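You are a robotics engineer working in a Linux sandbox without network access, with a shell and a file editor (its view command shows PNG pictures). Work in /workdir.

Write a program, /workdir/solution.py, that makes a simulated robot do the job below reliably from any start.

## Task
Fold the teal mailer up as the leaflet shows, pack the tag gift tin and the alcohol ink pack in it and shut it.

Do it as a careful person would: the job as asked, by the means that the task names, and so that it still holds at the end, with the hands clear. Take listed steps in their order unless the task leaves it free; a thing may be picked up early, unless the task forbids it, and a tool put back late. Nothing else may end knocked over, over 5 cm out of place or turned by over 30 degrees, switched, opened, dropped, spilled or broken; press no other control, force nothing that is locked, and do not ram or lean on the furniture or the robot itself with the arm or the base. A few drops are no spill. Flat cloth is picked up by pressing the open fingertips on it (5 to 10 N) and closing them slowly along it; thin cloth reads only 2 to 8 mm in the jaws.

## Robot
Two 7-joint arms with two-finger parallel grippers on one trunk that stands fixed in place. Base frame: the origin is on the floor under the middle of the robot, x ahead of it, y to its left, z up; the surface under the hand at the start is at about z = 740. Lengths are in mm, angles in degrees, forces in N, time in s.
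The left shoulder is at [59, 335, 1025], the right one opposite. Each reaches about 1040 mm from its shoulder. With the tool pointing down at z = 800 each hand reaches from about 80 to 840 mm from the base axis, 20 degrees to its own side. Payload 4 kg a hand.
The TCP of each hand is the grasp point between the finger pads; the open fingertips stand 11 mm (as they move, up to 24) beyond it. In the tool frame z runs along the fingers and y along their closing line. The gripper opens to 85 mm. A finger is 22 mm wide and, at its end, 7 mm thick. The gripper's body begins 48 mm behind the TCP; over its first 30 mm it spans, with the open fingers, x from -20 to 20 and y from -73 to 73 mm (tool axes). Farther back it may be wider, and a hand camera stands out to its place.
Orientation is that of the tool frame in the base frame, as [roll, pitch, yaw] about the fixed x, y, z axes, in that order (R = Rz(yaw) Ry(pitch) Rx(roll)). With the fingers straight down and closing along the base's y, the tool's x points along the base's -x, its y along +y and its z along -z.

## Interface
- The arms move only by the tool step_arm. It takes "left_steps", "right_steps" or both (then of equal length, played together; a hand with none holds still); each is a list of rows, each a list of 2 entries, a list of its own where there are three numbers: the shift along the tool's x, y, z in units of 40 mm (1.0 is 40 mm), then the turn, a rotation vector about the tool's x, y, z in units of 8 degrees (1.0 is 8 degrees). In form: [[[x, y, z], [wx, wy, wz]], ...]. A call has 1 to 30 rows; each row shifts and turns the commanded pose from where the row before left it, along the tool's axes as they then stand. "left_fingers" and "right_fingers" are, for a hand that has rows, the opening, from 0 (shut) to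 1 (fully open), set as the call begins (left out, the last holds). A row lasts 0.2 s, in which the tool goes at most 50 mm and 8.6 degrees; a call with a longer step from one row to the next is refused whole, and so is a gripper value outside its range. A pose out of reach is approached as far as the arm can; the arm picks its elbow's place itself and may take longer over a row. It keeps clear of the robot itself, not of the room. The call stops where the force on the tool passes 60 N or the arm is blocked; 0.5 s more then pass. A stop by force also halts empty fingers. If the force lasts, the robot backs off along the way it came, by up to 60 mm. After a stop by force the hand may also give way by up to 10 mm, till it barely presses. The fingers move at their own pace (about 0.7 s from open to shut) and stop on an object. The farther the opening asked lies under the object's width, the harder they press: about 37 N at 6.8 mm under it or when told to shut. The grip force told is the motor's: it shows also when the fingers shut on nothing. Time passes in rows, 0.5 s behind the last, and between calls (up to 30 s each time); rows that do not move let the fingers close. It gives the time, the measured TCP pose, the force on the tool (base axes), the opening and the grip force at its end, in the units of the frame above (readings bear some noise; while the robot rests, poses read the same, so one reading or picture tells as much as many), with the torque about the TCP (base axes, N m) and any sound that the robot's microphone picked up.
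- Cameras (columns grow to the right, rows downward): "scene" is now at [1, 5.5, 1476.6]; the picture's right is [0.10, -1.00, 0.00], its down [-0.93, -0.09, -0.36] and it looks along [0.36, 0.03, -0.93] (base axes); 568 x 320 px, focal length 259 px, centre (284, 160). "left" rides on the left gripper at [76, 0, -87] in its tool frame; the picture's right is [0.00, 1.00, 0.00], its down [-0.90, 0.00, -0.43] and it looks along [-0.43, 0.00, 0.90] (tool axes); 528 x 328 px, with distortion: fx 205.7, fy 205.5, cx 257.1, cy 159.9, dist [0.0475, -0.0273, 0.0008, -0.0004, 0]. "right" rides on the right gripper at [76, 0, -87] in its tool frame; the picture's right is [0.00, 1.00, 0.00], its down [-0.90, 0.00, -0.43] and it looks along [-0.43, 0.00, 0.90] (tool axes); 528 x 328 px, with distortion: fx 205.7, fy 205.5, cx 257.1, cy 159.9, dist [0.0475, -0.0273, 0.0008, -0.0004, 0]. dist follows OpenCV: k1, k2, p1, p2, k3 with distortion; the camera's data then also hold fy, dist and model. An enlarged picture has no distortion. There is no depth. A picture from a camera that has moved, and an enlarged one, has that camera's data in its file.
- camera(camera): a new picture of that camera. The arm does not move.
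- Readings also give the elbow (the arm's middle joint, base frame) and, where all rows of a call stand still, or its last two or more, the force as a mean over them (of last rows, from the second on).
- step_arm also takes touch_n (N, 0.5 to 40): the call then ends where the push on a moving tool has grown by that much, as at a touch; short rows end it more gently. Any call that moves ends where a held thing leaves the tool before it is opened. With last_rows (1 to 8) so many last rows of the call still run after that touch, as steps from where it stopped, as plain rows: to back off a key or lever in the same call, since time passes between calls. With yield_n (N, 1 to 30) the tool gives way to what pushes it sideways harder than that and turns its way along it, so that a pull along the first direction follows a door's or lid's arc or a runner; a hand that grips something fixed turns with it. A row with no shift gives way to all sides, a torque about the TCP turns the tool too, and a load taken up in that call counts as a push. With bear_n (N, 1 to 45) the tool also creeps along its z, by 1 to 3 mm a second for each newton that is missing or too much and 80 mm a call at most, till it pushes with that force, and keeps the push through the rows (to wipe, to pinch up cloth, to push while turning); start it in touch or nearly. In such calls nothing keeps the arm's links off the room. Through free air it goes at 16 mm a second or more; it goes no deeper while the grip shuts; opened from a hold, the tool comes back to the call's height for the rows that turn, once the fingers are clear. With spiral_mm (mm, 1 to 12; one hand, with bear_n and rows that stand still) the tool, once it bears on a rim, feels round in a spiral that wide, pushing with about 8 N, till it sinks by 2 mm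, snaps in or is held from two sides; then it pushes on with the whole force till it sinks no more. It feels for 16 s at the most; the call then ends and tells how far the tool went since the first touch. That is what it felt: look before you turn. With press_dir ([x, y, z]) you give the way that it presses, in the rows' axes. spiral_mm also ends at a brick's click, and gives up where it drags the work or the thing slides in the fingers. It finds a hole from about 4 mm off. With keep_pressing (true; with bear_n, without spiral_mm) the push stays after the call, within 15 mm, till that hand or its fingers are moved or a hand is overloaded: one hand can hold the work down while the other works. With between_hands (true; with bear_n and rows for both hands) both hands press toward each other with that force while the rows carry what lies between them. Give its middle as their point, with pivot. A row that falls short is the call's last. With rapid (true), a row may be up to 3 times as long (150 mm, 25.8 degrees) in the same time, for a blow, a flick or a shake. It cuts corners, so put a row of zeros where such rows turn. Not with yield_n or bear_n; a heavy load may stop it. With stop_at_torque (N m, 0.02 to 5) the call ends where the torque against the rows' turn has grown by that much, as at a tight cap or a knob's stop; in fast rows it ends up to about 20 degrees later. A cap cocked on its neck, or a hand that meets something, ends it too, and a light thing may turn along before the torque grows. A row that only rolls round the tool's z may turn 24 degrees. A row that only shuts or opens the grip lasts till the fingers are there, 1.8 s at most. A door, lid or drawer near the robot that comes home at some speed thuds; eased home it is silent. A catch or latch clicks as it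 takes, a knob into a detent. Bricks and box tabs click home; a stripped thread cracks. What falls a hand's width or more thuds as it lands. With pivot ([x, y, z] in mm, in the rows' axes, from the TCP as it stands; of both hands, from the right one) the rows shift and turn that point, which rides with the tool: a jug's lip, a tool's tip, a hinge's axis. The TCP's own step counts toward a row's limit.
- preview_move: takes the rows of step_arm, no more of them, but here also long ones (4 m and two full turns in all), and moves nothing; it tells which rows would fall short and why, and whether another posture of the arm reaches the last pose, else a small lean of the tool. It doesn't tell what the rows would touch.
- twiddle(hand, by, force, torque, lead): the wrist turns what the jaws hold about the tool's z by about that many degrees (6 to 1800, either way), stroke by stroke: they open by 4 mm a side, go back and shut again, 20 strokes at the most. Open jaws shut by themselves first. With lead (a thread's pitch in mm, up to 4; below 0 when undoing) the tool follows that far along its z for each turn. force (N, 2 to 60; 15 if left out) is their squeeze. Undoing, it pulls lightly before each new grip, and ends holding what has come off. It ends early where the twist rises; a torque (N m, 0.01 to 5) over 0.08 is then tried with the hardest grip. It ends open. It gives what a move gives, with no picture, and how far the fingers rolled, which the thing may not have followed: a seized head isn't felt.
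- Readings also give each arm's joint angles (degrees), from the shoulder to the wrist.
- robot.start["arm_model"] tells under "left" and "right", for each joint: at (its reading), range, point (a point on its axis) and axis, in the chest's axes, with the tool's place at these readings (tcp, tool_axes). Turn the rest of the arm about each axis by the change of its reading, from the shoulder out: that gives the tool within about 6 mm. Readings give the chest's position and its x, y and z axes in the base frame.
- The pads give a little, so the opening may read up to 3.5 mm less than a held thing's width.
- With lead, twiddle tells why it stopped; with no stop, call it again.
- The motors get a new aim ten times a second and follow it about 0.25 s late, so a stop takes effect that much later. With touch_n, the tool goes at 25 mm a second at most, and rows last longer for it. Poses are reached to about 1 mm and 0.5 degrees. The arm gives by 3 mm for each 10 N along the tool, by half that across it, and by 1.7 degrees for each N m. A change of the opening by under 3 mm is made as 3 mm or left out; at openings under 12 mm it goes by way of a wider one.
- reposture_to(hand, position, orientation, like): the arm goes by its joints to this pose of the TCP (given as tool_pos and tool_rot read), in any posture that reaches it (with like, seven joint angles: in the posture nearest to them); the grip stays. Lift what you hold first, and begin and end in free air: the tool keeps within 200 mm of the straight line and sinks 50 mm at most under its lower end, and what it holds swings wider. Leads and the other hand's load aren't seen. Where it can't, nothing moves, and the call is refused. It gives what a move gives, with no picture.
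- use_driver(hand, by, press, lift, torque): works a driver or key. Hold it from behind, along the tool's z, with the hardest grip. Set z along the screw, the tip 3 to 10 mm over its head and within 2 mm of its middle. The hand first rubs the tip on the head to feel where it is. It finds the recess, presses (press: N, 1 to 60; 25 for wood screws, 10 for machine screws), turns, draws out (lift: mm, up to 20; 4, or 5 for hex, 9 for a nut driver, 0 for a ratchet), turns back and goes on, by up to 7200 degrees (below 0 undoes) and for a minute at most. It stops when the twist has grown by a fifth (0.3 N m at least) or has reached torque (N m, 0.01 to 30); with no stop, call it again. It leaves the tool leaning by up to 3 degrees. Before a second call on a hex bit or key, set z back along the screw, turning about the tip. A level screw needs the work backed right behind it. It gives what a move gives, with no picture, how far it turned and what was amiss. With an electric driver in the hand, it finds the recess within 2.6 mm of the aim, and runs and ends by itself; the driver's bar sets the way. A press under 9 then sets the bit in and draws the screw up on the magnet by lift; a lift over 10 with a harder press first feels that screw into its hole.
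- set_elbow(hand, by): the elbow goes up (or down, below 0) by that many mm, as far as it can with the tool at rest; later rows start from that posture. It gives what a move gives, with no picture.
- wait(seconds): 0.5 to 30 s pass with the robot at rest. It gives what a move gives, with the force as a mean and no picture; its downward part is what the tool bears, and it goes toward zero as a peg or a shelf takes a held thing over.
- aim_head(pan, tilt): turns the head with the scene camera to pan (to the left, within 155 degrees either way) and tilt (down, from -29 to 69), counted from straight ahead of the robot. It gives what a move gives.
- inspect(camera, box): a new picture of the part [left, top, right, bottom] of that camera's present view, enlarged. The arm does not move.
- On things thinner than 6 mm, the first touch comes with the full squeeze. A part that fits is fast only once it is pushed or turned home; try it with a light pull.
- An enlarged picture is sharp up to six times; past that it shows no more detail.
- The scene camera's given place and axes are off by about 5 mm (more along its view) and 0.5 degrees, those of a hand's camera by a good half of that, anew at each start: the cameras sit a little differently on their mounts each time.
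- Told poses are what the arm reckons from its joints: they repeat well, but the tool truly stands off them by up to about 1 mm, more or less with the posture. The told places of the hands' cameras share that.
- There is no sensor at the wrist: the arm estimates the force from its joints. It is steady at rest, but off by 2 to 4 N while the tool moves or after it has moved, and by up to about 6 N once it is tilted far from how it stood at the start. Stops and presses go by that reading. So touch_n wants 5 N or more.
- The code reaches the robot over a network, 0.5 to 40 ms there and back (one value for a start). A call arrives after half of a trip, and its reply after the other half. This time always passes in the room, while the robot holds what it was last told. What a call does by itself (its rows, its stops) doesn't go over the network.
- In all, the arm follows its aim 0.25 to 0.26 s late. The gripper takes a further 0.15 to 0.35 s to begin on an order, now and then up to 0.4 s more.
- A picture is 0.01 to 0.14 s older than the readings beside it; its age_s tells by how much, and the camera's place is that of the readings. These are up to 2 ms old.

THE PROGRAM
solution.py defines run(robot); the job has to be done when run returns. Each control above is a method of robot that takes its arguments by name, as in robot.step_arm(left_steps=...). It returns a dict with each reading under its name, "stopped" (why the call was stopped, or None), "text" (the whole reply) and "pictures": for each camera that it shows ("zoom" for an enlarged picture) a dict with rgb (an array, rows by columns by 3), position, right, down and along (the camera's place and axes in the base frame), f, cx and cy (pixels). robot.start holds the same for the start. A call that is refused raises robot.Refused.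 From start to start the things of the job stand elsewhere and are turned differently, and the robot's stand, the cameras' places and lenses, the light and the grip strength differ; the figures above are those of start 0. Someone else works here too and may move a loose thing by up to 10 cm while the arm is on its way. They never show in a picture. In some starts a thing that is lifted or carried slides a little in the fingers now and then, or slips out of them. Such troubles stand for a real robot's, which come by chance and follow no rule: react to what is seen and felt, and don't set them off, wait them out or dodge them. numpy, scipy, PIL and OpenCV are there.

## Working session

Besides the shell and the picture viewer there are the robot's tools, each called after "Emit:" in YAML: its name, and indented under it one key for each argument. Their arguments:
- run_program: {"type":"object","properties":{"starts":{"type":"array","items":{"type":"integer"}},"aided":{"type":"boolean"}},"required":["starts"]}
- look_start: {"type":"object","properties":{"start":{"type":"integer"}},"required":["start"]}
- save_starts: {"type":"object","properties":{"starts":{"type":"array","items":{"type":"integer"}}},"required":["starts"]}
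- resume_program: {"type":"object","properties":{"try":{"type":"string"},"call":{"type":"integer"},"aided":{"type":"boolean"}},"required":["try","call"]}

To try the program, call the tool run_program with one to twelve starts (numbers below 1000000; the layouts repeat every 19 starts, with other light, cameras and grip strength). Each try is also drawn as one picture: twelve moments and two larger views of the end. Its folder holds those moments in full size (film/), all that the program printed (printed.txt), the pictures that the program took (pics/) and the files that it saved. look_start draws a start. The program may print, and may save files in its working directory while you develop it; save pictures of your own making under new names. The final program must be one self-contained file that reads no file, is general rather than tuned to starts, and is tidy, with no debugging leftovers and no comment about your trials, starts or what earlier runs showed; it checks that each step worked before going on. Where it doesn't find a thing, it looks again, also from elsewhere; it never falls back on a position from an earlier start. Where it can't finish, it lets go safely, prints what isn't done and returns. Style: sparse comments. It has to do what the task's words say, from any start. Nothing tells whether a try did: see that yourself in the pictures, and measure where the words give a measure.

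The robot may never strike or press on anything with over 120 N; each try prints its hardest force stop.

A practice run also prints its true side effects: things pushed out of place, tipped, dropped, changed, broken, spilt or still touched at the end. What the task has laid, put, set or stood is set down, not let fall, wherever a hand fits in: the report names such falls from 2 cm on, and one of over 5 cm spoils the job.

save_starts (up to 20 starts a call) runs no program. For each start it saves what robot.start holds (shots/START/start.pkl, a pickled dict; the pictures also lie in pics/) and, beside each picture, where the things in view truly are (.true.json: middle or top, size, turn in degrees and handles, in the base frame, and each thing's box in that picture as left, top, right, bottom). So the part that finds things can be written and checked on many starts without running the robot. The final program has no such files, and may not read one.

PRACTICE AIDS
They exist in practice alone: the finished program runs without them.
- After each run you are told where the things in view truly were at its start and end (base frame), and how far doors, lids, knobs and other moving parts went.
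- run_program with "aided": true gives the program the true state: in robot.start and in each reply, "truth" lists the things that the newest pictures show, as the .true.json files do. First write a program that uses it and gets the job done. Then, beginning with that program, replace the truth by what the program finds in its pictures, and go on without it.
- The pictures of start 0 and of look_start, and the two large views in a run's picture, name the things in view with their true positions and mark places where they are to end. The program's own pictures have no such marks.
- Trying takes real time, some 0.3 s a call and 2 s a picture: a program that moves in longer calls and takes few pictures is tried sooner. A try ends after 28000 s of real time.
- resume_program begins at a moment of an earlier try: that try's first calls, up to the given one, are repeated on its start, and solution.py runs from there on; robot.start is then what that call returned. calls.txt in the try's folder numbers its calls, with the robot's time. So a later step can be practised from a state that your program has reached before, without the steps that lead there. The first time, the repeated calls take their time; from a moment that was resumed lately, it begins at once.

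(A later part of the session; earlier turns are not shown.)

```bash
cd /workdir; dev/lg
```

```text
== exp()
 >> 92 t=387.3 BW=77 FW=79 LBE=81 LFE=80 RBE=93 RFE=93 RIW=94 ROW=91 RWT=12 M[0. 0. 1.] y-90 t0 | r e[1.5 -0.3 -0.9] F[5. -4.4 -1. ]
 >> 89 t=388.3 RBE=102 RFE=104 ROW=93 M[0. 0. 1.] y-90 t0 | r e[2.5 -0.2 -0.7] F[6.6 -3.2 -0.7]
 >> 86 t=389.2 RBE=106 RFE=110 ROW=94 M[0. 0. 1.] y-90 t0 | r e[4.1 0.2 -0.8] F[8.6 -4. -1.7]
 >> 82 t=390.2 RBE=124 RFE=131 ROW=96 M[0. 0. 1.] y-90 t0 | r e[5.3 0.2 -0.8] F[10.6 -4.1 -1.5]
 >> 78 t=391.2 BW=73 FW=73 RBE=141 RFE=143 ROW=101 M[0. 0. 1.] y-90 t0 | r e[5.3 0.7 -1.2] F[10.3 -3.1 -2. ]
 >> 72 t=392.3 BW=66 FW=66 RBE=148 RFE=148 RIW=88 ROW=106 M[0. 0. 1.] y-90 t0 | r e[6. 1. -2.2] F[12. -0.7 -2.5]
```

```bash
cd /workdir; ls; ls dev; ls runs | tail -5; cat dev/core.py
```

```text
dev
pics
runs
shots
solution.py
start0
view
core.py
dbg.py
e1.py
e2.py
e3.py
e4.py
e5.py
e6.py
g
geo.py
job.py
kin.py
lg
lib.py
mk
r.py
sh.py
vis.py
030_start10
031_start10
032_start10
033_start10
034_start10
import cv2
import numpy as np
from scipy.spatial.transform import Rotation

TABLE = 740.0
TIP = 24.2
HANDS = ("left", "right")
SIDE = {"left": -1, "right": 1}
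X, Y, Z = np.eye(3)


def vec(*a):
    return np.array(a, float)


def sin(a):
    return np.sin(np.radians(a))


def cos(a):
    return np.cos(np.radians(a))


def spin(axis, a):
    return Rotation.from_rotvec(np.asarray(axis, float) * np.radians(a)).as_matrix()


def wrap(a, period=360):
    return (a + period / 2) % period - period / 2


def tool_axes(cam, lx, ly):
    """Fingers down, hand camera toward the azimuth cam, the hand's top leaning by (lx, ly) degrees."""
    return spin((-ly, lx, 0), 1) @ spin(Z, cam) @ np.diag([1.0, -1.0, -1.0])


def tool_angles(R, near):
    up = -R[:, 2]
    lean = up[:2] / max(np.hypot(*up[:2]), 1e-9) * np.degrees(np.arccos(min(up[2], 1)))
    x = tool_axes(0, *lean).T @ R[:, 0]
    return np.r_[near + wrap(-np.degrees(np.arctan2(x[1], x[0])) - near), lean]


def tip_length(opening):
    return TIP - 13.2 * (opening / 85) ** 2.5


class Frame:
    """A place on the table. A hand's pose is [x, y, z, cam, lx, ly] in the base frame."""

    def __init__(self, x, y, yaw):
        self.yaw, self.o, self.R = yaw, vec(x, y, TABLE), spin(Z, yaw)

    def world(self, p):
        return np.asarray(p, float) @ self.R.T + self.o

    def local(self, p):
        return (np.asarray(p, float) - self.o) @ self.R

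    def pose(self, p, cam, lean=(0, 0), point=(0, 0, TIP)):
        tcp = np.asarray(p, float) - tool_axes(cam, *lean) @ point
        return np.r_[self.world(tcp), cam + self.yaw, self.R[:2, :2] @ lean]


class Arms:
    def __init__(self, robot):
        self.robot, self.last = robot, robot.start
        self.aim = {}
        for hand in HANDS:
            self.aim[hand] = vec(0, 0, 0, -180 + SIDE[hand] * (self.last[hand + "_joint angles"][6] - 160), 0, 0)
            self.aim[hand] = self.measured(hand)

    def measured(self, hand):
        R = Rotation.from_euler("xyz", self.last[hand + "_tool_rot"], degrees=True).as_matrix()
        return np.r_[self.last[hand + "_tool_pos"], tool_angles(R, self.aim[hand][3])]

    def force(self, hand):
        return np.array(self.last[hand + "_ft_force"])

    def opening(self, hand):
        return self.last[hand + "_gripper_width"]

    def rows(self, hand, path):
        rows = []
        for a, b in zip([self.aim[hand], *path], path):
            Ra, Rb = tool_axes(*a[3:]), tool_axes(*b[3:])
            turn = np.degrees(Rotation.from_matrix(Ra.T @ Rb).as_rotvec())
            rows.append([(Ra.T @ (b[:3] - a[:3]) / 40).tolist(), (turn / 8).tolist()])
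        return rows

    def tangled(self, hand):
        elbow = self.last[hand + "_elbow"]
        return self.last[hand + "_joint angles"][5] < 12 or not 250 < abs(elbow[1]) < 480 or elbow[2] < 1330

    def reposture(self, hand, pose):
        """Goes to the pose with the elbow up."""
        roll = 160 + (pose[3] + 180) * (1 if hand == "right" else -1)
        turn = Rotation.from_matrix(tool_axes(*pose[3:])).as_euler("xyz", degrees=True)
        t0 = self.last['clock']
        self.last = self.robot.reposture_to(hand=hand, position=pose[:3].tolist(), orientation=turn.tolist(), like=[0, 15, -15, 105, 5, 66, float(np.clip(roll, -170, 170))])
        trace(self.last); log('  reposture %.1f s' % (self.last['clock'] - t0)); joints(self, hand)
        self.aim[hand] = pose

    def go(self, ways, grip=None, speed=35, rest=0, **options):
        """Moves the hands through their poses together, at speed mm a row. False if that was cut short."""
        grip = grip or {}
        ways = {h: np.vstack([self.aim[h], np.reshape(ways.get(h, []), (-1, 6))]) for h in {*ways, *grip}}
        n = max(map(len, ways.values()))
        ways = {h: np.vstack([w, *[w[-1]] * (n - len(w))]) for h, w in ways.items()}
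        paths = {h: [] for h in ways}
        for i in range(n - 1):
            steps = [w[i + 1] - w[i] for w in ways.values()]
            k = max(max(np.linalg.norm(d[:3]) / speed, np.linalg.norm(d[3:]) / 7.5) for d in steps)
            for h, w in ways.items():
                paths[h] += list(np.linspace(w[i], w[i + 1], int(np.ceil(max(k, 0.5))) + 1)[1:])
        paths = {h: p + [ways[h][-1]] * rest for h, p in paths.items()}
        while any(paths.values()):
            call = {h + "_steps": self.rows(h, p[:30]) for h, p in paths.items()}
            call.update({h + "_fingers": float(np.clip(w / 85, 0, 1)) for h, w in grip.items()})
            watch(self, {h: p[:30] for h, p in paths.items()}, grip)
            self.last = self.robot.step_arm(**call, **options)
            trace(self.last)
            stop = self.last["stopped"] or ""
            if stop or "out of reach" in self.last["text"]:
                self.aim.update({h: self.measured(h) for h in paths})
                if "held thing" not in stop:
                    raise SystemExit
                done = min(range(len(next(iter(call.values())))), key=lambda i: sum(np.linalg.norm(p[i] - self.aim[h]) for h, p in paths.items()))
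                paths = {h: p[done:] for h, p in paths.items()}
            else:
                self.aim.update({h: p[:30][-1] for h, p in paths.items()})
                paths = {h: p[30:] for h, p in paths.items()}
        return True
```

```bash
cd /workdir; cat dev/job.py; cat dev/dbg.py; cat dev/mk; cat dev/lg
```

```text
CARD = 2.7
HALF = CARD / 2
SIDE = {"left": -1, "right": 1}
OTHER = {"left": "right", "right": "left"}


def azimuth(hand, cam):
    """cam is given for the right hand; the left hand gets its mirror image."""
    return cam if hand == "right" else -180 - cam


def lowest(cam, lean):
    R = tool_axes(cam, *lean)
    return vec(-11 * np.clip(30 * R[2, 0], -1, 1), -7 * np.clip(30 * R[2, 1], -1, 1), TIP)


def leading(cam, way, opening=0):
    """The fingertips' edge that leads when the hand moves the given way."""
    x, y, _ = np.round(way @ tool_axes(cam, 0, 0))
    return vec(11 * x, (7 + opening / 2) * y, tip_length(opening))


class Job:
    def __init__(self, robot):
        self.robot, self.arms = robot, Arms(robot)
        self.box = None

    def go(self, hand, poses, grip=None, **options):
        return self.arms.go({hand: poses}, None if grip is None else {hand: grip}, **options)

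    def shifted(self, hand, by):
        return self.arms.aim[hand] + np.r_[self.box.R @ by, 0, 0, 0]

    def force(self, hand):
        return self.arms.force(hand) @ self.box.R

    def lag(self, hand):
        return (self.arms.measured(hand) - self.arms.aim[hand])[:3] @ self.box.R

    def rise(self, hand, z):
        if self.arms.aim[hand][2] < TABLE + TIP + z:
            self.go(hand, self.shifted(hand, Z * (TABLE + TIP + z - self.arms.aim[hand][2])))

    def park(self, **cams):
        """Takes hands out to their own sides and turns them there."""
        ways, goals = {}, {}
        for hand, cam in cams.items():
            now = self.arms.aim[hand] = self.arms.measured(hand)
            goal = goals[hand] = vec(410, -SIDE[hand] * 270, TABLE + 220, cam - 90, 0, 0)
            ways[hand] = [np.r_[now[:2], max(now[2], TABLE + 150), now[3:]], np.r_[goal[:3], now[3:]]]
            if self.arms.last[hand + "_joint angles"][5] > 0:
                ways[hand][1][4:] = 0
        self.arms.go(ways, dict.fromkeys(cams, 0), speed=45)
        for hand in cams:
            if self.arms.tangled(hand):
                self.arms.reposture(hand, goals[hand])
        self.arms.go(goals)

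    def stand_by(self, left=-90, right=-90):
        self.park(left=left, right=right)

    def hold(self, hand, place, cam, lean, force=(0, 0, 20), height=110):
        """Pins the card to the table with the shut fingers."""
        p, point = vec(*place, CARD), lowest(cam, lean)
        up = -tool_axes(0, *lean)[:, 2]
        self.go(hand, [self.box.pose(p + h * up, cam, lean, point) for h in (height, 8)], 0)
        tare = self.force(hand)
        self.go(hand, self.box.pose(p - 4 * Z, cam, lean, point), speed=5)
        for _ in range(3):
            miss = self.force(hand) - tare - force
            if np.abs(miss).max() > 2.5:
                self.go(hand, self.shifted(hand, np.clip(miss / (2.6, 2.6, 3.5), -4, 4)), speed=4)
        show(self.arms, self.box, 'hold', [hand])

    def let_go(self, hand, height=110):
        up = -tool_axes(*self.arms.aim[hand][3:])[:, 2]
        self.go(hand, [self.arms.aim[hand] + np.r_[h * up, 0, 0, 0] for h in (14, height)])

    def at_edge(self, hinge, out, length, angle, cam, lean=(0, 0), over=0):
        """The pose that meets a flap's edge at that angle, the fingertips reaching past it by over."""
        along, inner = out * cos(angle) + Z * sin(angle), Z * cos(angle) - out * sin(angle)
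        down = tool_axes(cam, *lean)[:, 2]
        p = hinge + length * along - HALF * inner + over * (down if down @ inner < 0 else -along)
        return self.box.pose(p, cam, lean, leading(cam, -out))

    def pry(self, hand, hinge, out, length, cam, push, top, rows, sag=0):
        """Lifts a flat flap by the friction of the fingertips against its edge."""
        normal = tool_axes(cam, 0, 0)[:, 0]
        normal *= np.sign(normal @ out)

        def at(angle, depth, dz=0):
            shift = self.box.R @ (-depth * spin(np.cross(out, Z), angle) @ normal + dz * Z)
            return self.at_edge(hinge, out, length, angle, cam) + np.r_[shift, 0, 0, 0]

        self.go(hand, [at(0, -5, 50), at(0, -5, 5)], 0)
        tare = self.force(hand)
        self.go(hand, at(0, -5, -2), speed=3)
        dz = self.arms.measured(hand)[2] - at(0, 0)[2]
        self.go(hand, at(0, 3, dz - 0.6), speed=3)
        felt = (self.force(hand) - tare) @ normal
        depth = 3 + np.clip((push - felt) / 1.8, -2, 7)
        log('  pry felt %.1f lag %.1f depth %.1f' % (felt, self.lag(hand) @ normal, depth))
        arc = [at(a, depth + sag * min(a / 25, 1), dz) for a in np.linspace(0, top, rows + 1)]
        self.go(hand, [at(0, depth, dz - 0.6), *arc], speed=40)
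        angles(self.arms, self.box, 'pried', [hand], [hand])
        self.go(hand, at(top, -14), speed=12)

    def locate(self, cams=('left', 'right', 'scene')):
        for c in cams:
            t = truth(self.robot.camera(camera=c))
            if 'teal mailer' in t:
                self.box = tframe(t)
                return

    def shove(self, goal, seat, start, cam, flip=1):
        """Cages the blank between two fingertips that slide on the table, and takes it to the goal."""
        box = self.box

        def poses(frame, place, z):
            return {h: frame.pose((flip * SIDE[h] * place[0], place[1], z[h]), azimuth(h, cam) + 90 * (1 - flip)) for h in HANDS}

        def move(*stages, **options):
            self.arms.go({h: [s[h] for s in stages] for h in HANDS}, {h: 0 for h in HANDS}, **options)

        move(*(poses(box, start, dict.fromkeys(HANDS, z)) for z in (90, 6)))
        z = dict.fromkeys(HANDS, -2)
        move(poses(box, start, z), speed=4)
        z = {h: z[h] + self.lag(h)[2] - 0.7 for h in HANDS}
        show(self.arms, box, 'touch')
        move(poses(box, seat, z), speed=8)
        turn, hub = wrap(goal.yaw - box.yaw), vec(0, 67, 0)
        frames = []
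        for s in np.linspace(0, 1, 3 + int(abs(turn) / 8))[1:]:
            yaw = box.yaw + s * turn
            frames.append(Frame(*((1 - s) * box.world(hub) + s * goal.world(hub) - spin(Z, yaw) @ hub)[:2], yaw))
        move(*(poses(f, seat, z) for f in frames), speed=18)
        show(self.arms, box, 'shoved')
        move(*(poses(frames[-1], start, dict.fromkeys(HANDS, z)) for z in (8, 100)))
        self.locate()
        log('slide from', box.o, box.yaw, 'goal', goal.o, goal.yaw, 'got', self.box.o, self.box.yaw)

    def turn(self, goal):
        self.stand_by(0, -180)
        self.shove(goal, (120.5, 129.5), (150, 139), -180)

    def advance(self, goal):
        self.stand_by()
        self.locate()
        self.shove(goal, (149.5, -69), (163, -83), -90)

    def fold_front(self):
        self.stand_by()
        self.locate()
        self.hold("left", (0, 25), -90, (-26, 0), (0, 4, 24))
        hinge = vec(24, -56.5, HALF)
        for i in range(5):
            self.pry("right", hinge, -Y, 68.5, -90, 12, 42, 6)
            t = angles(self.arms, self.box, 'free')
            self.locate(['right'])
            if t.get('FW', 0) > 8:
                break
        else:
            raise SystemExit
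        hinge = hinge + 25 * X
        B = lambda a, L=68.5: self.at_edge(hinge, -Y, L, a, -90, (np.interp(a, [14, 90], [0, 22]), np.interp(a, [14, 40, 90], [-12, -20, 0])), np.interp(a, [14, 30], [9, 12]))
        self.go("right", [B(25, 85), B(14, 80), B(14)], speed=15)
        self.go("right", [B(a) for a in np.linspace(14, 140, 14)], speed=20); angles(self.arms, self.box, 'top', hs=['right'])
        self.robot.wait(seconds=15)
        self.go("right", [B(a) for a in np.linspace(140, 60, 10)], speed=20); angles(self.arms, self.box, 'rest')
        self.rise("right", 130)
        self.let_go("left", 130)

    def fold_back(self):
        self.stand_by()
        self.go("right", self.box.pose((150, 200, 100), -109))
        self.locate()
        self.hold("left", (27, 20), -90, (-15, 0), (-1, -2, 20))
        hinge = vec(97, 56.5, HALF)
        for i in range(4):
            self.pry("right", hinge, Y, 164.7, -109, 7, 40, 8, 1)
            t = angles(self.arms, self.box, 'free')
            if t.get('BW', 0) > 5:
                break
        else:
            raise SystemExit
        hinge = vec(101, 56.5, HALF)
        B = lambda a, L=160: self.at_edge(hinge, Y, L, a, -90, (np.interp(a, [10, 40, 75, 115], [0, 28, 28, 5]), np.interp(a, [60, 120], [0, 8])), np.interp(a, [6, 12, 80, 110], [14, 15, 15, 30]))
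        self.go("right", [B(20, 190), B(6, 175), B(6)], speed=15)
        cur = 6
        for top in (30, 74):
            self.go("right", [B(a) for a in np.linspace(cur, top, 6)[1:]], speed=25); t = angles(self.arms, self.box, top, hs=['right']); cur = top
            if top == 30 and t.get('BW', 0) < 15: raise SystemExit
        self.go("right", [B(a) for a in np.linspace(74, 22, 6)], speed=25)
        self.let_go("left", 120)
        self.hold("left", (-195, -10), -90, (-15, 0), (0, 0, 20))
        cur = 22
        for top in (70, 100, 130, 147):
            self.go("right", [B(a) for a in np.linspace(cur, top, 6)[1:]], speed=25); t = angles(self.arms, self.box, top, hs=['right']); cur = top
        self.robot.wait(seconds=20)
        self.go("right", [B(a) for a in np.linspace(145, 68, 8)] + [B(68, 190)], speed=25)
        self.go("right", self.box.pose((190, 150, 170), -90))
        self.let_go("left", 130)
        angles(self.arms, self.box, 'rest', ['scene', 'right'])

    def fold_ears(self, hand):
        s, other = SIDE[hand], OTHER[hand]
        cam = azimuth(hand, -180)
        self.stand_by(0, -180)
        self.locate()
        self.hold(other, (-s * 200, -5), azimuth(other, -180), (-s * 12, 0), (0, 0, 15))
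        for back, lean, reach, z, tilt in ((1, 41, 35, 21, 11), (-1, 0, 32, 36, 7)):
            def at(a, off=0):
                turn = spin(X, -back * tilt) @ spin(Z, -s * back * a)
                angles = tool_angles(turn @ tool_axes(cam, s * lean, 0), cam - s * back * a)
                p = vec(s * 89.8, back * 56.5, HALF) + turn @ vec(s * reach, 0, z)
                return self.box.pose(p, angles[0], angles[1:], (0, 0, TIP + off))

            self.go(hand, [at(0, 110), at(0, 50)], 45); joints(self.arms, hand)
            self.go(hand, at(0), speed=20)
            self.go(hand, [], 0, rest=3)
            angles(self.arms, self.box, 'pinch w%.1f' % self.arms.opening(hand), [hand], [hand])
            for lo, hi in ((0, 50), (50, 100), (100, 142)):
                self.go(hand, [at(a) for a in np.linspace(lo, hi, 8)[1:]]); joints(self.arms, hand)
            angles(self.arms, self.box, 'over', [hand], [hand])
            self.robot.wait(seconds=10)
            self.go(hand, [at(a) for a in np.linspace(135, 80, 8)])
            self.go(hand, [], 24, rest=2)
            self.go(hand, at(80, 90)); joints(self.arms, hand)
            angles(self.arms, self.box, 'rest', [hand], [hand])
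            if back > 0: self.park(**{hand: cam})
        self.let_go(other, 130)

    def fold_side(self, hand):
        s, other = SIDE[hand], OTHER[hand]
        cam, out = azimuth(hand, -180), s * X
        self.park(**{hand: cam, other: azimuth(other, -355)})
        self.locate()
        self.hold(other, (-s * 45, -3), azimuth(other, -355), (-s * 10, 0), (-s * 3, 0, 24), 130); joints(self.arms, other)
        hinge = vec(s * 165.7, 0, HALF)
        n = hand[0].upper()
        for i in range(5):
            self.pry(hand, hinge, out, 68.8, cam, 10, 55, 7)
            t = angles(self.arms, self.box, 'free', [hand])
            if t.get(n + 'IW', 0) + t.get(n + 'WT', 0) > 8:
                break
        else:
            raise SystemExit
        B = lambda a, L=68.8: self.at_edge(hinge + Z * np.interp(a, [90, 180], [0, 4]), out, L, a, cam, (s * np.interp(a, [14, 100, 170], [8, 8, 20]), 0), np.interp(a, [14, 30, 100, 170], [9, 12, 14, 26]))
        self.go(hand, [B(25, 85), B(12, 80), B(12)], speed=15)
        for lo, hi in ((12, 60), (60, 120), (120, 180)):
            self.go(hand, [B(a) for a in np.linspace(lo, hi, 6)[1:]], speed=20); angles(self.arms, self.box, hi, [hand], [hand])
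        self.robot.wait(seconds=10)
        self.go(hand, [B(a) for a in np.linspace(170, 70, 8)], speed=20); angles(self.arms, self.box, 'rest', [hand])

        def fold(a, depth, below):
            ridge = vec(s * 93.3, 0, HALF) + max((spin(-s * Y, a) @ vec(s * r, 0, z) for r, z in ((74.7, 5), (69.1, -HALF))), key=lambda p: s * p[0])
            return self.box.pose(ridge - depth * out - below * Z, cam, (s * np.interp(a, [45, 90], [0, 12]), 0), leading(cam, -out))

        self.go(hand, [fold(0, -15, -30), fold(0, -10, 5), fold(0, 4, 5)], speed=10); angles(self.arms, self.box, 'push', [hand], [hand])
        for lo, hi in ((0, 45), (45, 95)):
            self.go(hand, [fold(a, np.interp(a, [20, 55], [4, 0]), np.interp(a, [20, 60], [5, 14])) for a in np.linspace(lo, hi, 7)[1:]], speed=20); angles(self.arms, self.box, hi, [hand], [hand])
        self.robot.wait(seconds=5)
        self.go(hand, [fold(a, 0, 14) for a in (80, 60, 45)] + [fold(45, -30, 0)], speed=20); angles(self.arms, self.box, 'rest', [hand])
        self.park(**{hand: -90})

        def straddle(u, z, lean, opening):
            point = leading(-90, out, opening) - 7 * np.sign(leading(-90, out)[1]) * Y
            return self.box.pose((s * u, 0, z), -90, (s * lean, 0), point)

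        self.go(hand, [straddle(175, 120, 20, 55), straddle(160, 40, 35, 55)], 55); joints(self.arms, hand)
        self.go(hand, [straddle(125, 50, 35, 55), straddle(95, 52, 35, 55)], speed=12); angles(self.arms, self.box, 'up', [hand], [hand])
        self.go(hand, [straddle(95, 48, 10, 55), straddle(95, 30, 3, 55)], speed=10); angles(self.arms, self.box, 'down', [hand], [hand])
        for w in (40, 25, 9):
            self.go(hand, straddle(95, 30, 0, w), w if w > 10 else 0, speed=4, rest=2); angles(self.arms, self.box, 'w%.1f' % self.arms.opening(hand), [hand], [hand])
        self.go(hand, [], 30, rest=2)
        self.go(hand, self.shifted(hand, 90 * Z)); angles(self.arms, self.box, 'done', [hand], [hand])
        self.let_go(other, 130)

    def exp(self):
        hand, s, out = "right", 1, X
        def straddle(u, z, lean, opening):
            point = leading(-90, out, opening) - 7 * np.sign(leading(-90, out)[1]) * Y
            return self.box.pose((s * u, 0, z), -90, (s * lean, 0), point)
        A = lambda tag: angles(self.arms, self.box, '%s w%.1f g%.0f' % (tag, self.arms.opening(hand), self.arms.last[hand + '_grip_force']), [hand], [hand])
        for u in (92, 89, 86, 82, 78, 72):
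            self.go(hand, straddle(u, 52, 35, 55), speed=4, rest=1); SEEN.pop('teal mailer right outer wall', 0); angles(self.arms, self.box, u, ['right', 'scene'], [hand])
            if self.force(hand)[0] > 14: break


import builtins, pickle
np.set_printoptions(precision=1, suppress=True, linewidth=200)
_log=open('log.txt','w'); NCALL=[0]; EL={}; SEEN={}
def log(*a): builtins.print(*a,file=_log,flush=True)
def trace(r):
    NCALL[0]+=1
    for h in HANDS:
        if abs(r[h+'_elbow'][1])>520 and abs(r[h+'_elbow'][1]-EL.get(h,0))>15: log('  ELBOW t=%.1f'%r['clock'],h,np.array(r[h+'_elbow'])); EL[h]=r[h+'_elbow'][1]
    for l in r['text'].split('\n'):
        if not any(l.startswith(k) for k in ('clock','left_','right_','left joints','right joints','chest','head','truth','stops so far')): log('  TEXT t=%.1f'%r['clock'],l[:200])
def truth(r): return {t['name']:t for t in r.get('truth',[])} if not isinstance(r.get('truth'),dict) else {t['name']:t for t in r['truth']['things']}
def short(n): return ''.join(w[0] for w in n.split()[2:]).upper() if n not in('teal mailer lid',) else 'LID'
def tframe(t): m=t['teal mailer']; return Frame(m['centre'][0],m['centre'][1],m['yaw'])
def joints(a,h): log('   J',h,np.array(a.last[h+'_joint angles']).round().astype(int),'el',np.array(a.last[h+'_elbow']).round().astype(int))
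def show(a,F,tag,hs=HANDS):
    log(tag,'t=%.1f'%a.last['clock'],*['| %s e%s F%s w%.1f j%.0f,%.0f'%(h[0],(a.measured(h)-a.aim[h])[:3]@F.R,a.force(h)@F.R,a.opening(h),*a.last[h+'_joint angles'][5:]) for h in hs])
def angles(a,F,tag,cams=('right',),hs=()):
    t={}
    for c in cams: t.update(truth(a.robot.camera(camera=c)))
    s=' '.join(('%s=%.0f' if abs(x['now'])>5 else '%s=%.1f')%(short(n),x['now']) for n,x in sorted(t.items()) if 'now' in x and abs(x['now']-SEEN.get(n,0))>1.5)
    SEEN.update({n:x['now'] for n,x in t.items() if 'now' in x and abs(x['now']-SEEN.get(n,0))>1.5})
    if 'teal mailer' in t:
        m=t['teal mailer']; s+=' M%s y%d t%d'%(F.local(m['centre']),m['yaw'],m['tilt'])
    log(' >>',tag,'t=%.1f'%a.last['clock'],s,*['| %s e%s F%s'%(h[0],(a.measured(h)-a.aim[h])[:3]@F.R,a.force(h)@F.R) for h in hs]); return {short(n):x['now'] for n,x in t.items() if 'now' in x}
from scipy.spatial import cKDTree
def _box(x0,x1,y0,y1,z0,z1,s=4):
    g=[np.linspace(a,b,max(2,int(abs(b-a)/s)+1)) for a,b in((x0,x1),(y0,y1),(z0,z1))]
    P=np.stack(np.meshgrid(*g,indexing='ij'),-1); m=np.zeros(P.shape[:3],bool)
    m[[0,-1]]=1;m[:,[0,-1]]=1;m[:,:,[0,-1]]=1; return P[m]
def cyl(r,z0,z1):
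    a,z=np.meshgrid(np.linspace(0,6.28,50),np.arange(z0,z1,5)); return np.stack([r*np.cos(a),r*np.sin(a),z],-1).reshape(-1,3)
def _hand(w=0):
    f=w/85; tip=24.2-13.2*f**2.5; o=w/2; P=[]
    for s in (1,-1):
        P+=[_box(-11,11,s*o,s*(o+7),tip-6,tip),_box(-11,11,s*o,s*(o+12),tip-37,tip-6)]
        for z in np.arange(-85,tip-29,4):
            y=np.interp(z,[-85,-65,-50,-25,-15,-5],[42,62,55,38,25,12])*(1-f)+f*np.interp(z,[-85,-65,-48,-35,-20],[42,66,74,70,55])
            x=13 if z>-30 else 19.5
            P.append(_box(-x,x,s*(0 if z<-48 else o*(z+48)/(tip+19)),s*y,z,z+.1))
    P+=[cyl(38,-140,-85),cyl(46,-300,-140),_box(65,98,-14,14,-115,-83),_box(37,70,-10,10,-120,-105),_box(37,78,-50,50,-170,-138)]
    return np.vstack(P)
_HC={}
def watch(a,paths,grip):
    n=max(map(len,paths.values())); best=(1e9,0)
    for i in sorted({*range(0,n,2),n-1}):
        P=[]
        for h in HANDS:
            w=int(round(grip.get(h,a.opening(h))/17))*17
            if w not in _HC: _HC[w]=_hand(w)[::3]
            q=paths[h][i] if h in paths else a.aim[h]; P.append(_HC[w]@tool_axes(*q[3:]).T+q[:3])
        if np.linalg.norm(P[0].mean(0)-P[1].mean(0))<330: best=min(best,(cKDTree(P[0]).query(P[1],distance_upper_bound=25)[0].min(),i))
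    if best[0]<20: log('  NEAR t=%.1f hands %.0f mm at row %d/%d'%(a.last['clock'],*best,n))
#!/bin/bash
cd /workdir/dev; (cat core.py dbg.py job.py r.py; python3 -c "import sys; print('STEPS=',sys.argv[1:])" "$@") > ../solution.py
#!/bin/bash
d=$(ls -d /workdir/runs/* | sort -V | tail -1); [ -n "$1" ] && [ "$1" != "-" ] && d=$(ls -d /workdir/runs/$1*|tail -1)
cat $d/log.txt | cut -c1-220 | sed 's/  */ /g; s/\[ /[/g'; cat $d/printed.txt | tail -15
```

```bash
cd /workdir; cat dev/r.py; cat dev/g | head -150; grep -n "" runs/030_start10/calls.txt | sed -n 140,175p | cut -c1-150; ls view
```

```text
def run(robot):
    j=Job(robot); j.locate(['scene','left','right'])
    try:
        for s in STEPS: log('==',s); eval('j.'+s)
    except SystemExit: log('ABORT')
#!/bin/bash
(echo "import sys; sys.path.insert(0,'/workdir/dev'); from geo import *"; cat) | python3 -
140:140 248.6 s step_arm
141:141 249.7 s step_arm
142:142 251.7 s step_arm
143:143 251.7 s camera
144:144 255.0 s step_arm
145:145 258.3 s step_arm
146:146 260.3 s step_arm
147:147 260.3 s camera
148:148 270.8 s wait
149:149 274.5 s step_arm
150:150 275.9 s step_arm
151:151 277.1 s step_arm
152:152 277.1 s camera
153:153 279.8 s step_arm
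154:154 287.4 s reposture_to
155:155 288.1 s step_arm
156:156 290.2 s step_arm
157:157 291.3 s step_arm
158:158 293.2 s step_arm
159:159 293.2 s camera
160:160 295.2 s step_arm
161:161 297.1 s step_arm
162:162 299.0 s step_arm
163:163 299.0 s camera
164:164 309.6 s wait
165:165 313.1 s step_arm
166:166 314.4 s step_arm
167:167 315.7 s step_arm
168:168 315.7 s camera
169:169 317.2 s step_arm
170:170 319.5 s step_arm
171:171 322.4 s step_arm
172:172 323.3 s step_arm
173:173 329.8 s step_arm
174:174 331.6 s step_arm
175:175 331.6 s camera
a.png
b.png
```

View /workdir/start0/pics/000_scene.png

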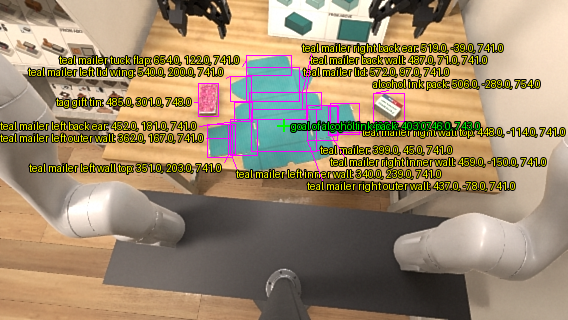

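```bash
cd /workdir; for r in 031 032 033; do echo "--- $r"; dev/lg $r | cut -c1-170 | head -24; done; ls runs/032_start10 | head; tail -5 runs/030_start10/calls.txt; grep -n "hold\|>>" runs/030_start10/log.txt | tail -26 | cut -c1-170 | sed 's/  */ /g'
```

```text
--- 031
== exp()
 >> 35 w35.6 g3 t=389.9 BW=77 FW=79 LBE=81 LFE=80 RBE=90 RFE=90 RIW=126 ROW=90 RWT=20 M[0. 0. 1.] y-90 t0 | r e[0.7 0.4 -0.4] F[1.9 -0. -0.6]
 TEXT t=391.4 stopped in row 4 (right hand): the held thing left the tool; the commanded pose is now the measured one
ABORT
--- 032
== exp()
 >> 35 w35.6 g3 t=389.9 BW=77 FW=79 LBE=81 LFE=80 RBE=90 RFE=90 RIW=126 ROW=90 RWT=20 M[0. 0. 1.] y-90 t0 | r e[0.7 0.4 -0.4] F[1.9 -0. -0.6]
 TEXT t=391.6 stopped in row 4 (right hand): the held thing left the tool; the commanded pose is now the measured one
 >> deep w36.3 g2 t=393.0 RIW=124 RWT=28 M[-2. 0. 1.] y-90 t0 | r e[-1.4 0.9 1.8] F[0.9 0.8 4. ]
 >> shut w24.1 g21 t=394.6 RWT=40 M[5. -1. 1.] y-90 t0 | r e[0.8 0.7 0.5] F[1.3 -1.6 3.5]
 >> wait w12.9 g21 t=398.1 BW=79 RWT=52 M[-1. -1. 1.] y-90 t0 | r e[0.8 0.7 0.4] F[2.9 0.2 3.6]
 >> z8 w10.9 g17 t=399.7 RIW=123 RWT=55 M[-1. -1. 1.] y-90 t0 | r e[0. 0.7 6.8] F[4.4 -2.5 15.1]
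 >> z3 w9.2 g23 t=401.6 RWT=57 M[-1. -1. 1.] y-90 t0 | r e[0.6 1.4 7.5] F[5.3 -3.2 17.6]
 >> z-1 w9.2 g23 t=402.9 M[-1. -1. 1.] y-90 t0 | r e[0.5 1.5 11.4] F[7.4 -4.9 24.1]
 >> open w25.1 g0 t=404.1 FW=80 RIW=120 RWT=44 M[-2. -1. 1.] y-90 t0 | r e[-1. 0.6 -0.4] F[-0.6 -0.1 -1.2]
 >> done w25.1 g0 t=405.4 RBE=84 RFE=84 RIW=86 ROW=52 RWT=27 M[-1. 0. 1.] y-90 t0 | r e[-0.6 0.7 0. ] F[1.4 1. -1.8]
--- 033
== exp()
 >> 35 w36.3 g2 t=389.9 BW=77 FW=79 LBE=81 LFE=80 RBE=90 RFE=90 RIW=127 ROW=90 RWT=18 M[0. 0. 1.] y-90 t0 | r e[0.5 0.6 0.4] F[0.6 0.7 1.1]
 TEXT t=391.6 stopped in row 4 (right hand): the held thing left the tool; the commanded pose is now the measured one
 >> lean w36.0 g2 t=393.0 RWT=22 M[1. 2. 2.] y-89 t0 | r e[-0.8 -0.9 -0.7] F[0.8 -0.6 -0.3]
 >> 20 w24.8 g14 t=395.4 RIW=124 RWT=36 M[2. 3. 1.] y-89 t0 | r e[-0.1 -0.3 1.5] F[2.5 -2.1 5. ]
 >> z24 w20.8 g12 t=397.3 RWT=42 M[2. 3. 1.] y-89 t0 | r e[-0.9 -0.4 4.1] F[1.3 -2.7 10.7]
 >> z20 w19.5 g9 t=398.6 BW=79 RWT=45 M[2. 3. 1.] y-89 t0 | r e[-0.2 -0.1 5.5] F[1.6 -2.4 12.2]
 >> z16 w18.8 g7 t=400.0 RWT=47 M[2. 3. 1.] y-89 t0 | r e[0.1 0.8 4.3] F[2.4 -1.6 9.5]
 >> z12 w18.8 g8 t=401.3 M[2. 3. 1.] y-89 t0 | r e[0.2 0.8 5.6] F[-0.7 -3.1 9.7]
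 >> z8 w18.5 g7 t=402.6 RIW=122 M[2. 3. 1.] y-89 t0 | r e[0.2 0.7 9.1] F[4.2 -1.8 25.5]
 >> z4 w18.2 g7 t=404.0 RWT=49 M[2. 3. 1.] y-89 t0 | r e[0. 0.9 13. ] F[4.7 -2. 31.4]
 >> shut w10.9 g17 t=406.3 BW=80 FW=80 RWT=57 M[1. 2. 2.] y-88 t0 | r e[0.9 1.4 12.4] F[0.6 -3.6 30.8]
 >> open w24.8 g0 t=407.5 RIW=119 RWT=51 M[1. 2. 1.] y-88 t0 | r e[0.7 1.3 2.8] F[1.8 1.6 8.9]
 >> done w24.8 g0 t=408.5 RBE=84 RFE=85 RIW=88 ROW=57 RWT=26 M[3. 2. 1.] y-89 t0 | r e[-0.4 0.1 -0.8] F[1. 0.4 -0.2]
calls.txt
film
film.png
log.txt
pics
printed.txt
solution.py
222 396.1 s camera
223 397.8 s step_arm
224 399.5 s step_arm
225 406.0 s step_arm
226 407.7 s step_arm
21: >> over t=219.3 BW=79 FW=83 LBE=-0.7 LFE=-1.0 RBE=80 RFE=142 RLW=1.2 M[0. 0. 2.] y-90 t0 | r e[0.8 0.7 0.9] F[ 1.9 1.3 -0.3]
23: >> rest t=235.9 FW=82 LBE=-0.7 LFE=-0.9 LID=0.5 RBE=80 RFE=80 RLW=1.2 M[0. 0. 2.] y-90 t0 | r e[1.5 0. 0.4] F[0.6 0.2 0.5]
25:hold t=246.5 | r e[-0.3 2.5 6.2] F[ 2. -0.6 14.3] w0.0 j25,62
28: >> pinch w2.6 t=251.7 BW=79 LFE=-0.9 RBE=80 RFE=80 M[0. 0. 1.] y-90 t0 | l e[0.1 0.3 0.6] F[0.4 0.2 0. ]
32: >> over t=260.3 BW=79 FW=82 LBE=142 LFE=-0.9 LOW=0.5 RBE=80 RFE=80 M[-0. -1. 1.] y-90 t0 | l e[-0.2 -0.9 0.6] F[-2.4 -0.2 2.6]
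34: >> rest t=277.1 FW=82 LBE=81 LFE=-0.9 LOW=0.5 RBE=80 RFE=80 RLW=1.1 M[0. 1. 2.] y-90 t0 | l e[-0.1 -0.9 -0.1] F[ 0. 1.9 -0.4]
38: >> pinch w3.3 t=293.2 FW=83 LBE=81 LFE=-0.5 RBE=80 RFE=80 RLW=1.1 M[0. 0. 2.] y-90 t0 | l e[-0.3 0. 0.1] F[ 1.2 1.6 -0.3]
42: >> over t=299.0 BW=80 FW=83 LBE=81 LFE=142 RBE=80 RFE=80 M[0. 1. 2.] y-90 t0 | l e[-0.8 0.8 0.4] F[0.3 2.1 1. ]
44: >> rest t=315.7 FW=82 LBE=81 LFE=80 RBE=80 RFE=80 RLW=1.1 M[0. 0. 2.] y-90 t0 | l e[-0.8 0.4 0.4] F[ 1.8 0.3 -0.6]
47:hold t=337.7 | l e[-0. 2.4 11.6] F[-4.3 -2.7 20.9] w0.0 j29,-112
50: >> pried t=344.2 BW=80 FW=82 LBE=81 LFE=80 RBE=80 RFE=80 RIW=50 RWT=7 M[0. 0. 1.] y-90 t0 | r e[4.4 0.2 2.7] F[ 8.2 -1.2 6.9]
51: >> free t=345.1 BW=80 FW=82 LBE=81 LFE=80 RBE=80 RFE=80 RIW=21 M[0. 0. 1.] y-90 t0
52: >> 60 t=348.6 BW=80 FW=82 LBE=81 LFE=80 RBE=80 RFE=80 RIW=45 ROW=6 RWT=10 M[0. 0. 1.] y-90 t0 | r e[ 0.3 -0.3 -0.5] F[2.7 1.5 0.8]
53: >> 120 t=350.1 BW=80 FW=82 LBE=81 LFE=80 RBE=80 RFE=80 RIW=110 RLW=1.1 ROW=9 M[0. 0. 1.] y-90 t0 | r e[ 0.3 -0.1 0.1] F[ 1.4 -0.7 -0.1]
54: >> 180 t=351.7 BW=80 FW=82 LBE=81 LFE=80 RBE=80 RFE=80 RIW=154 RLW=1.1 M[0. 0. 1.] y-90 t0 | r e[-1.4 0.2 5.4] F[ 0.3 -3.7 13.1]
55: >> rest t=364.4 BW=80 FW=82 LBE=81 LFE=80 RBE=80 RFE=80 RIW=92 RLW=1.0 M[0. 0. 1.] y-90 t0
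56: >> push t=366.5 BW=80 FW=82 LBE=81 LFE=80 RBE=80 RFE=80 RIW=96 RWT=12 M[0. 1. 1.] y-90 t0 | r e[ 6.9 0.1 -1.2] F[11.8 -0.3 2.4]
57: >> 45 t=368.2 BW=80 FW=82 LBE=81 LFE=80 RBE=80 RIW=93 RLW=1.0 M[0. 1. 1.] y-90 t0 | r e[ 0.9 -0.4 -0.9] F[ 2.8 -0.1 1.9]
58: >> 95 t=370.0 BW=77 FW=79 LBE=81 LFE=80 RBE=106 RFE=110 RIW=93 RLW=1.0 RWT=12 M[0. 1. 1.] y-90 t0 | r e[ 3.5 0.7 -0.2] F[ 7.6 -0.8 2.3]
59: >> rest t=377.2 BW=77 FW=79 LBE=81 LFE=80 RBE=84 RFE=84 RIW=93 RLW=1.0 RWT=12 M[0. 1. 1.] y-90 t0
61: >> up t=386.4 BW=77 FW=79 LBE=81 LFE=80 RFE=90 RIW=94 RLW=1.0 ROW=90 RWT=12 M[0. 1. 1.] y-90 t0 | r e[-0.4 0. -0.8] F[ 2.5 -3.5 -2.2]
62: >> down t=388.3 BW=77 FW=79 LBE=81 LFE=80 RFE=90 RIW=115 RLW=1.0 ROW=90 RWT=14 M[0. 1. 1.] y-90 t0 | r e[0.4 1.3 0. ] F[1.2 0.4 2.8]
63: >> w39.6 t=389.7 BW=77 FW=79 LBE=81 LFE=80 RFE=90 RIW=127 RLW=1.0 ROW=90 RWT=16 M[0. 1. 1.] y-90 t0 | r e[ 1.1 1. -1. ] F[ 2.9 0.2 -0.5]
64: >> w27.7 t=391.5 BW=77 FW=79 LBE=81 LFE=80 RFE=90 RIW=125 RLW=1.0 ROW=90 RWT=31 M[0. 1. 1.] y-90 t0 | r e[-0.2 0.9 -1. ] F[-0.6 -0.1 -0.9]
65: >> w20.5 t=393.1 BW=78 FW=79 LBE=81 LFE=80 RFE=90 RIW=124 RLW=1.0 ROW=90 RWT=40 M[3. 1. 1.] y-90 t0 | r e[-2.6 0.5 -1.2] F[-4.5 1. -1.4]
66: >> done t=396.1 BW=78 FW=79 LBE=81 LFE=80 RFE=84 RIW=94 RLW=1.0 ROW=52 RWT=16 M[3. 1. 1.] y-90 t0 | r e[ 0.1 0.8 -0.9] F[ 1.1 -0.2 0.8]
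```

```bash
cd /workdir; python3 - <<'E'
import re
s=open('dev/job.py').read()
s=s.replace("for top in (70, 100, 130, 147):","for top in (70, 100, 130, 150, 167):").replace("np.linspace(145, 68, 8)] + [B(68, 190)]","np.linspace(160, 78, 8)] + [B(78, 190)]")
s=s.replace("hinge = hinge + 25 * X","hinge = hinge + 40 * X").replace("np.linspace(14, 140, 14)","np.linspace(14, 160, 16)").replace("np.linspace(140, 60, 10)","np.linspace(160, 70, 10)")
s=s.replace("((1, 41, 35, 21, 11), (-1, 0, 32, 36, 7))","((1, 41, 35, 21, 1), (-1, 0, 32, 36, 0))")
open('dev/job.py','w').write(s)
E
dev/mk 'turn(Frame(355,10,-90))' 'fold_back()' 'advance(Frame(470,10,-90))' 'fold_front()' 'fold_ears("right")' 'fold_ears("left")' 'stand_by()' 'fold_side("right")'
```

```text
(no output)
```

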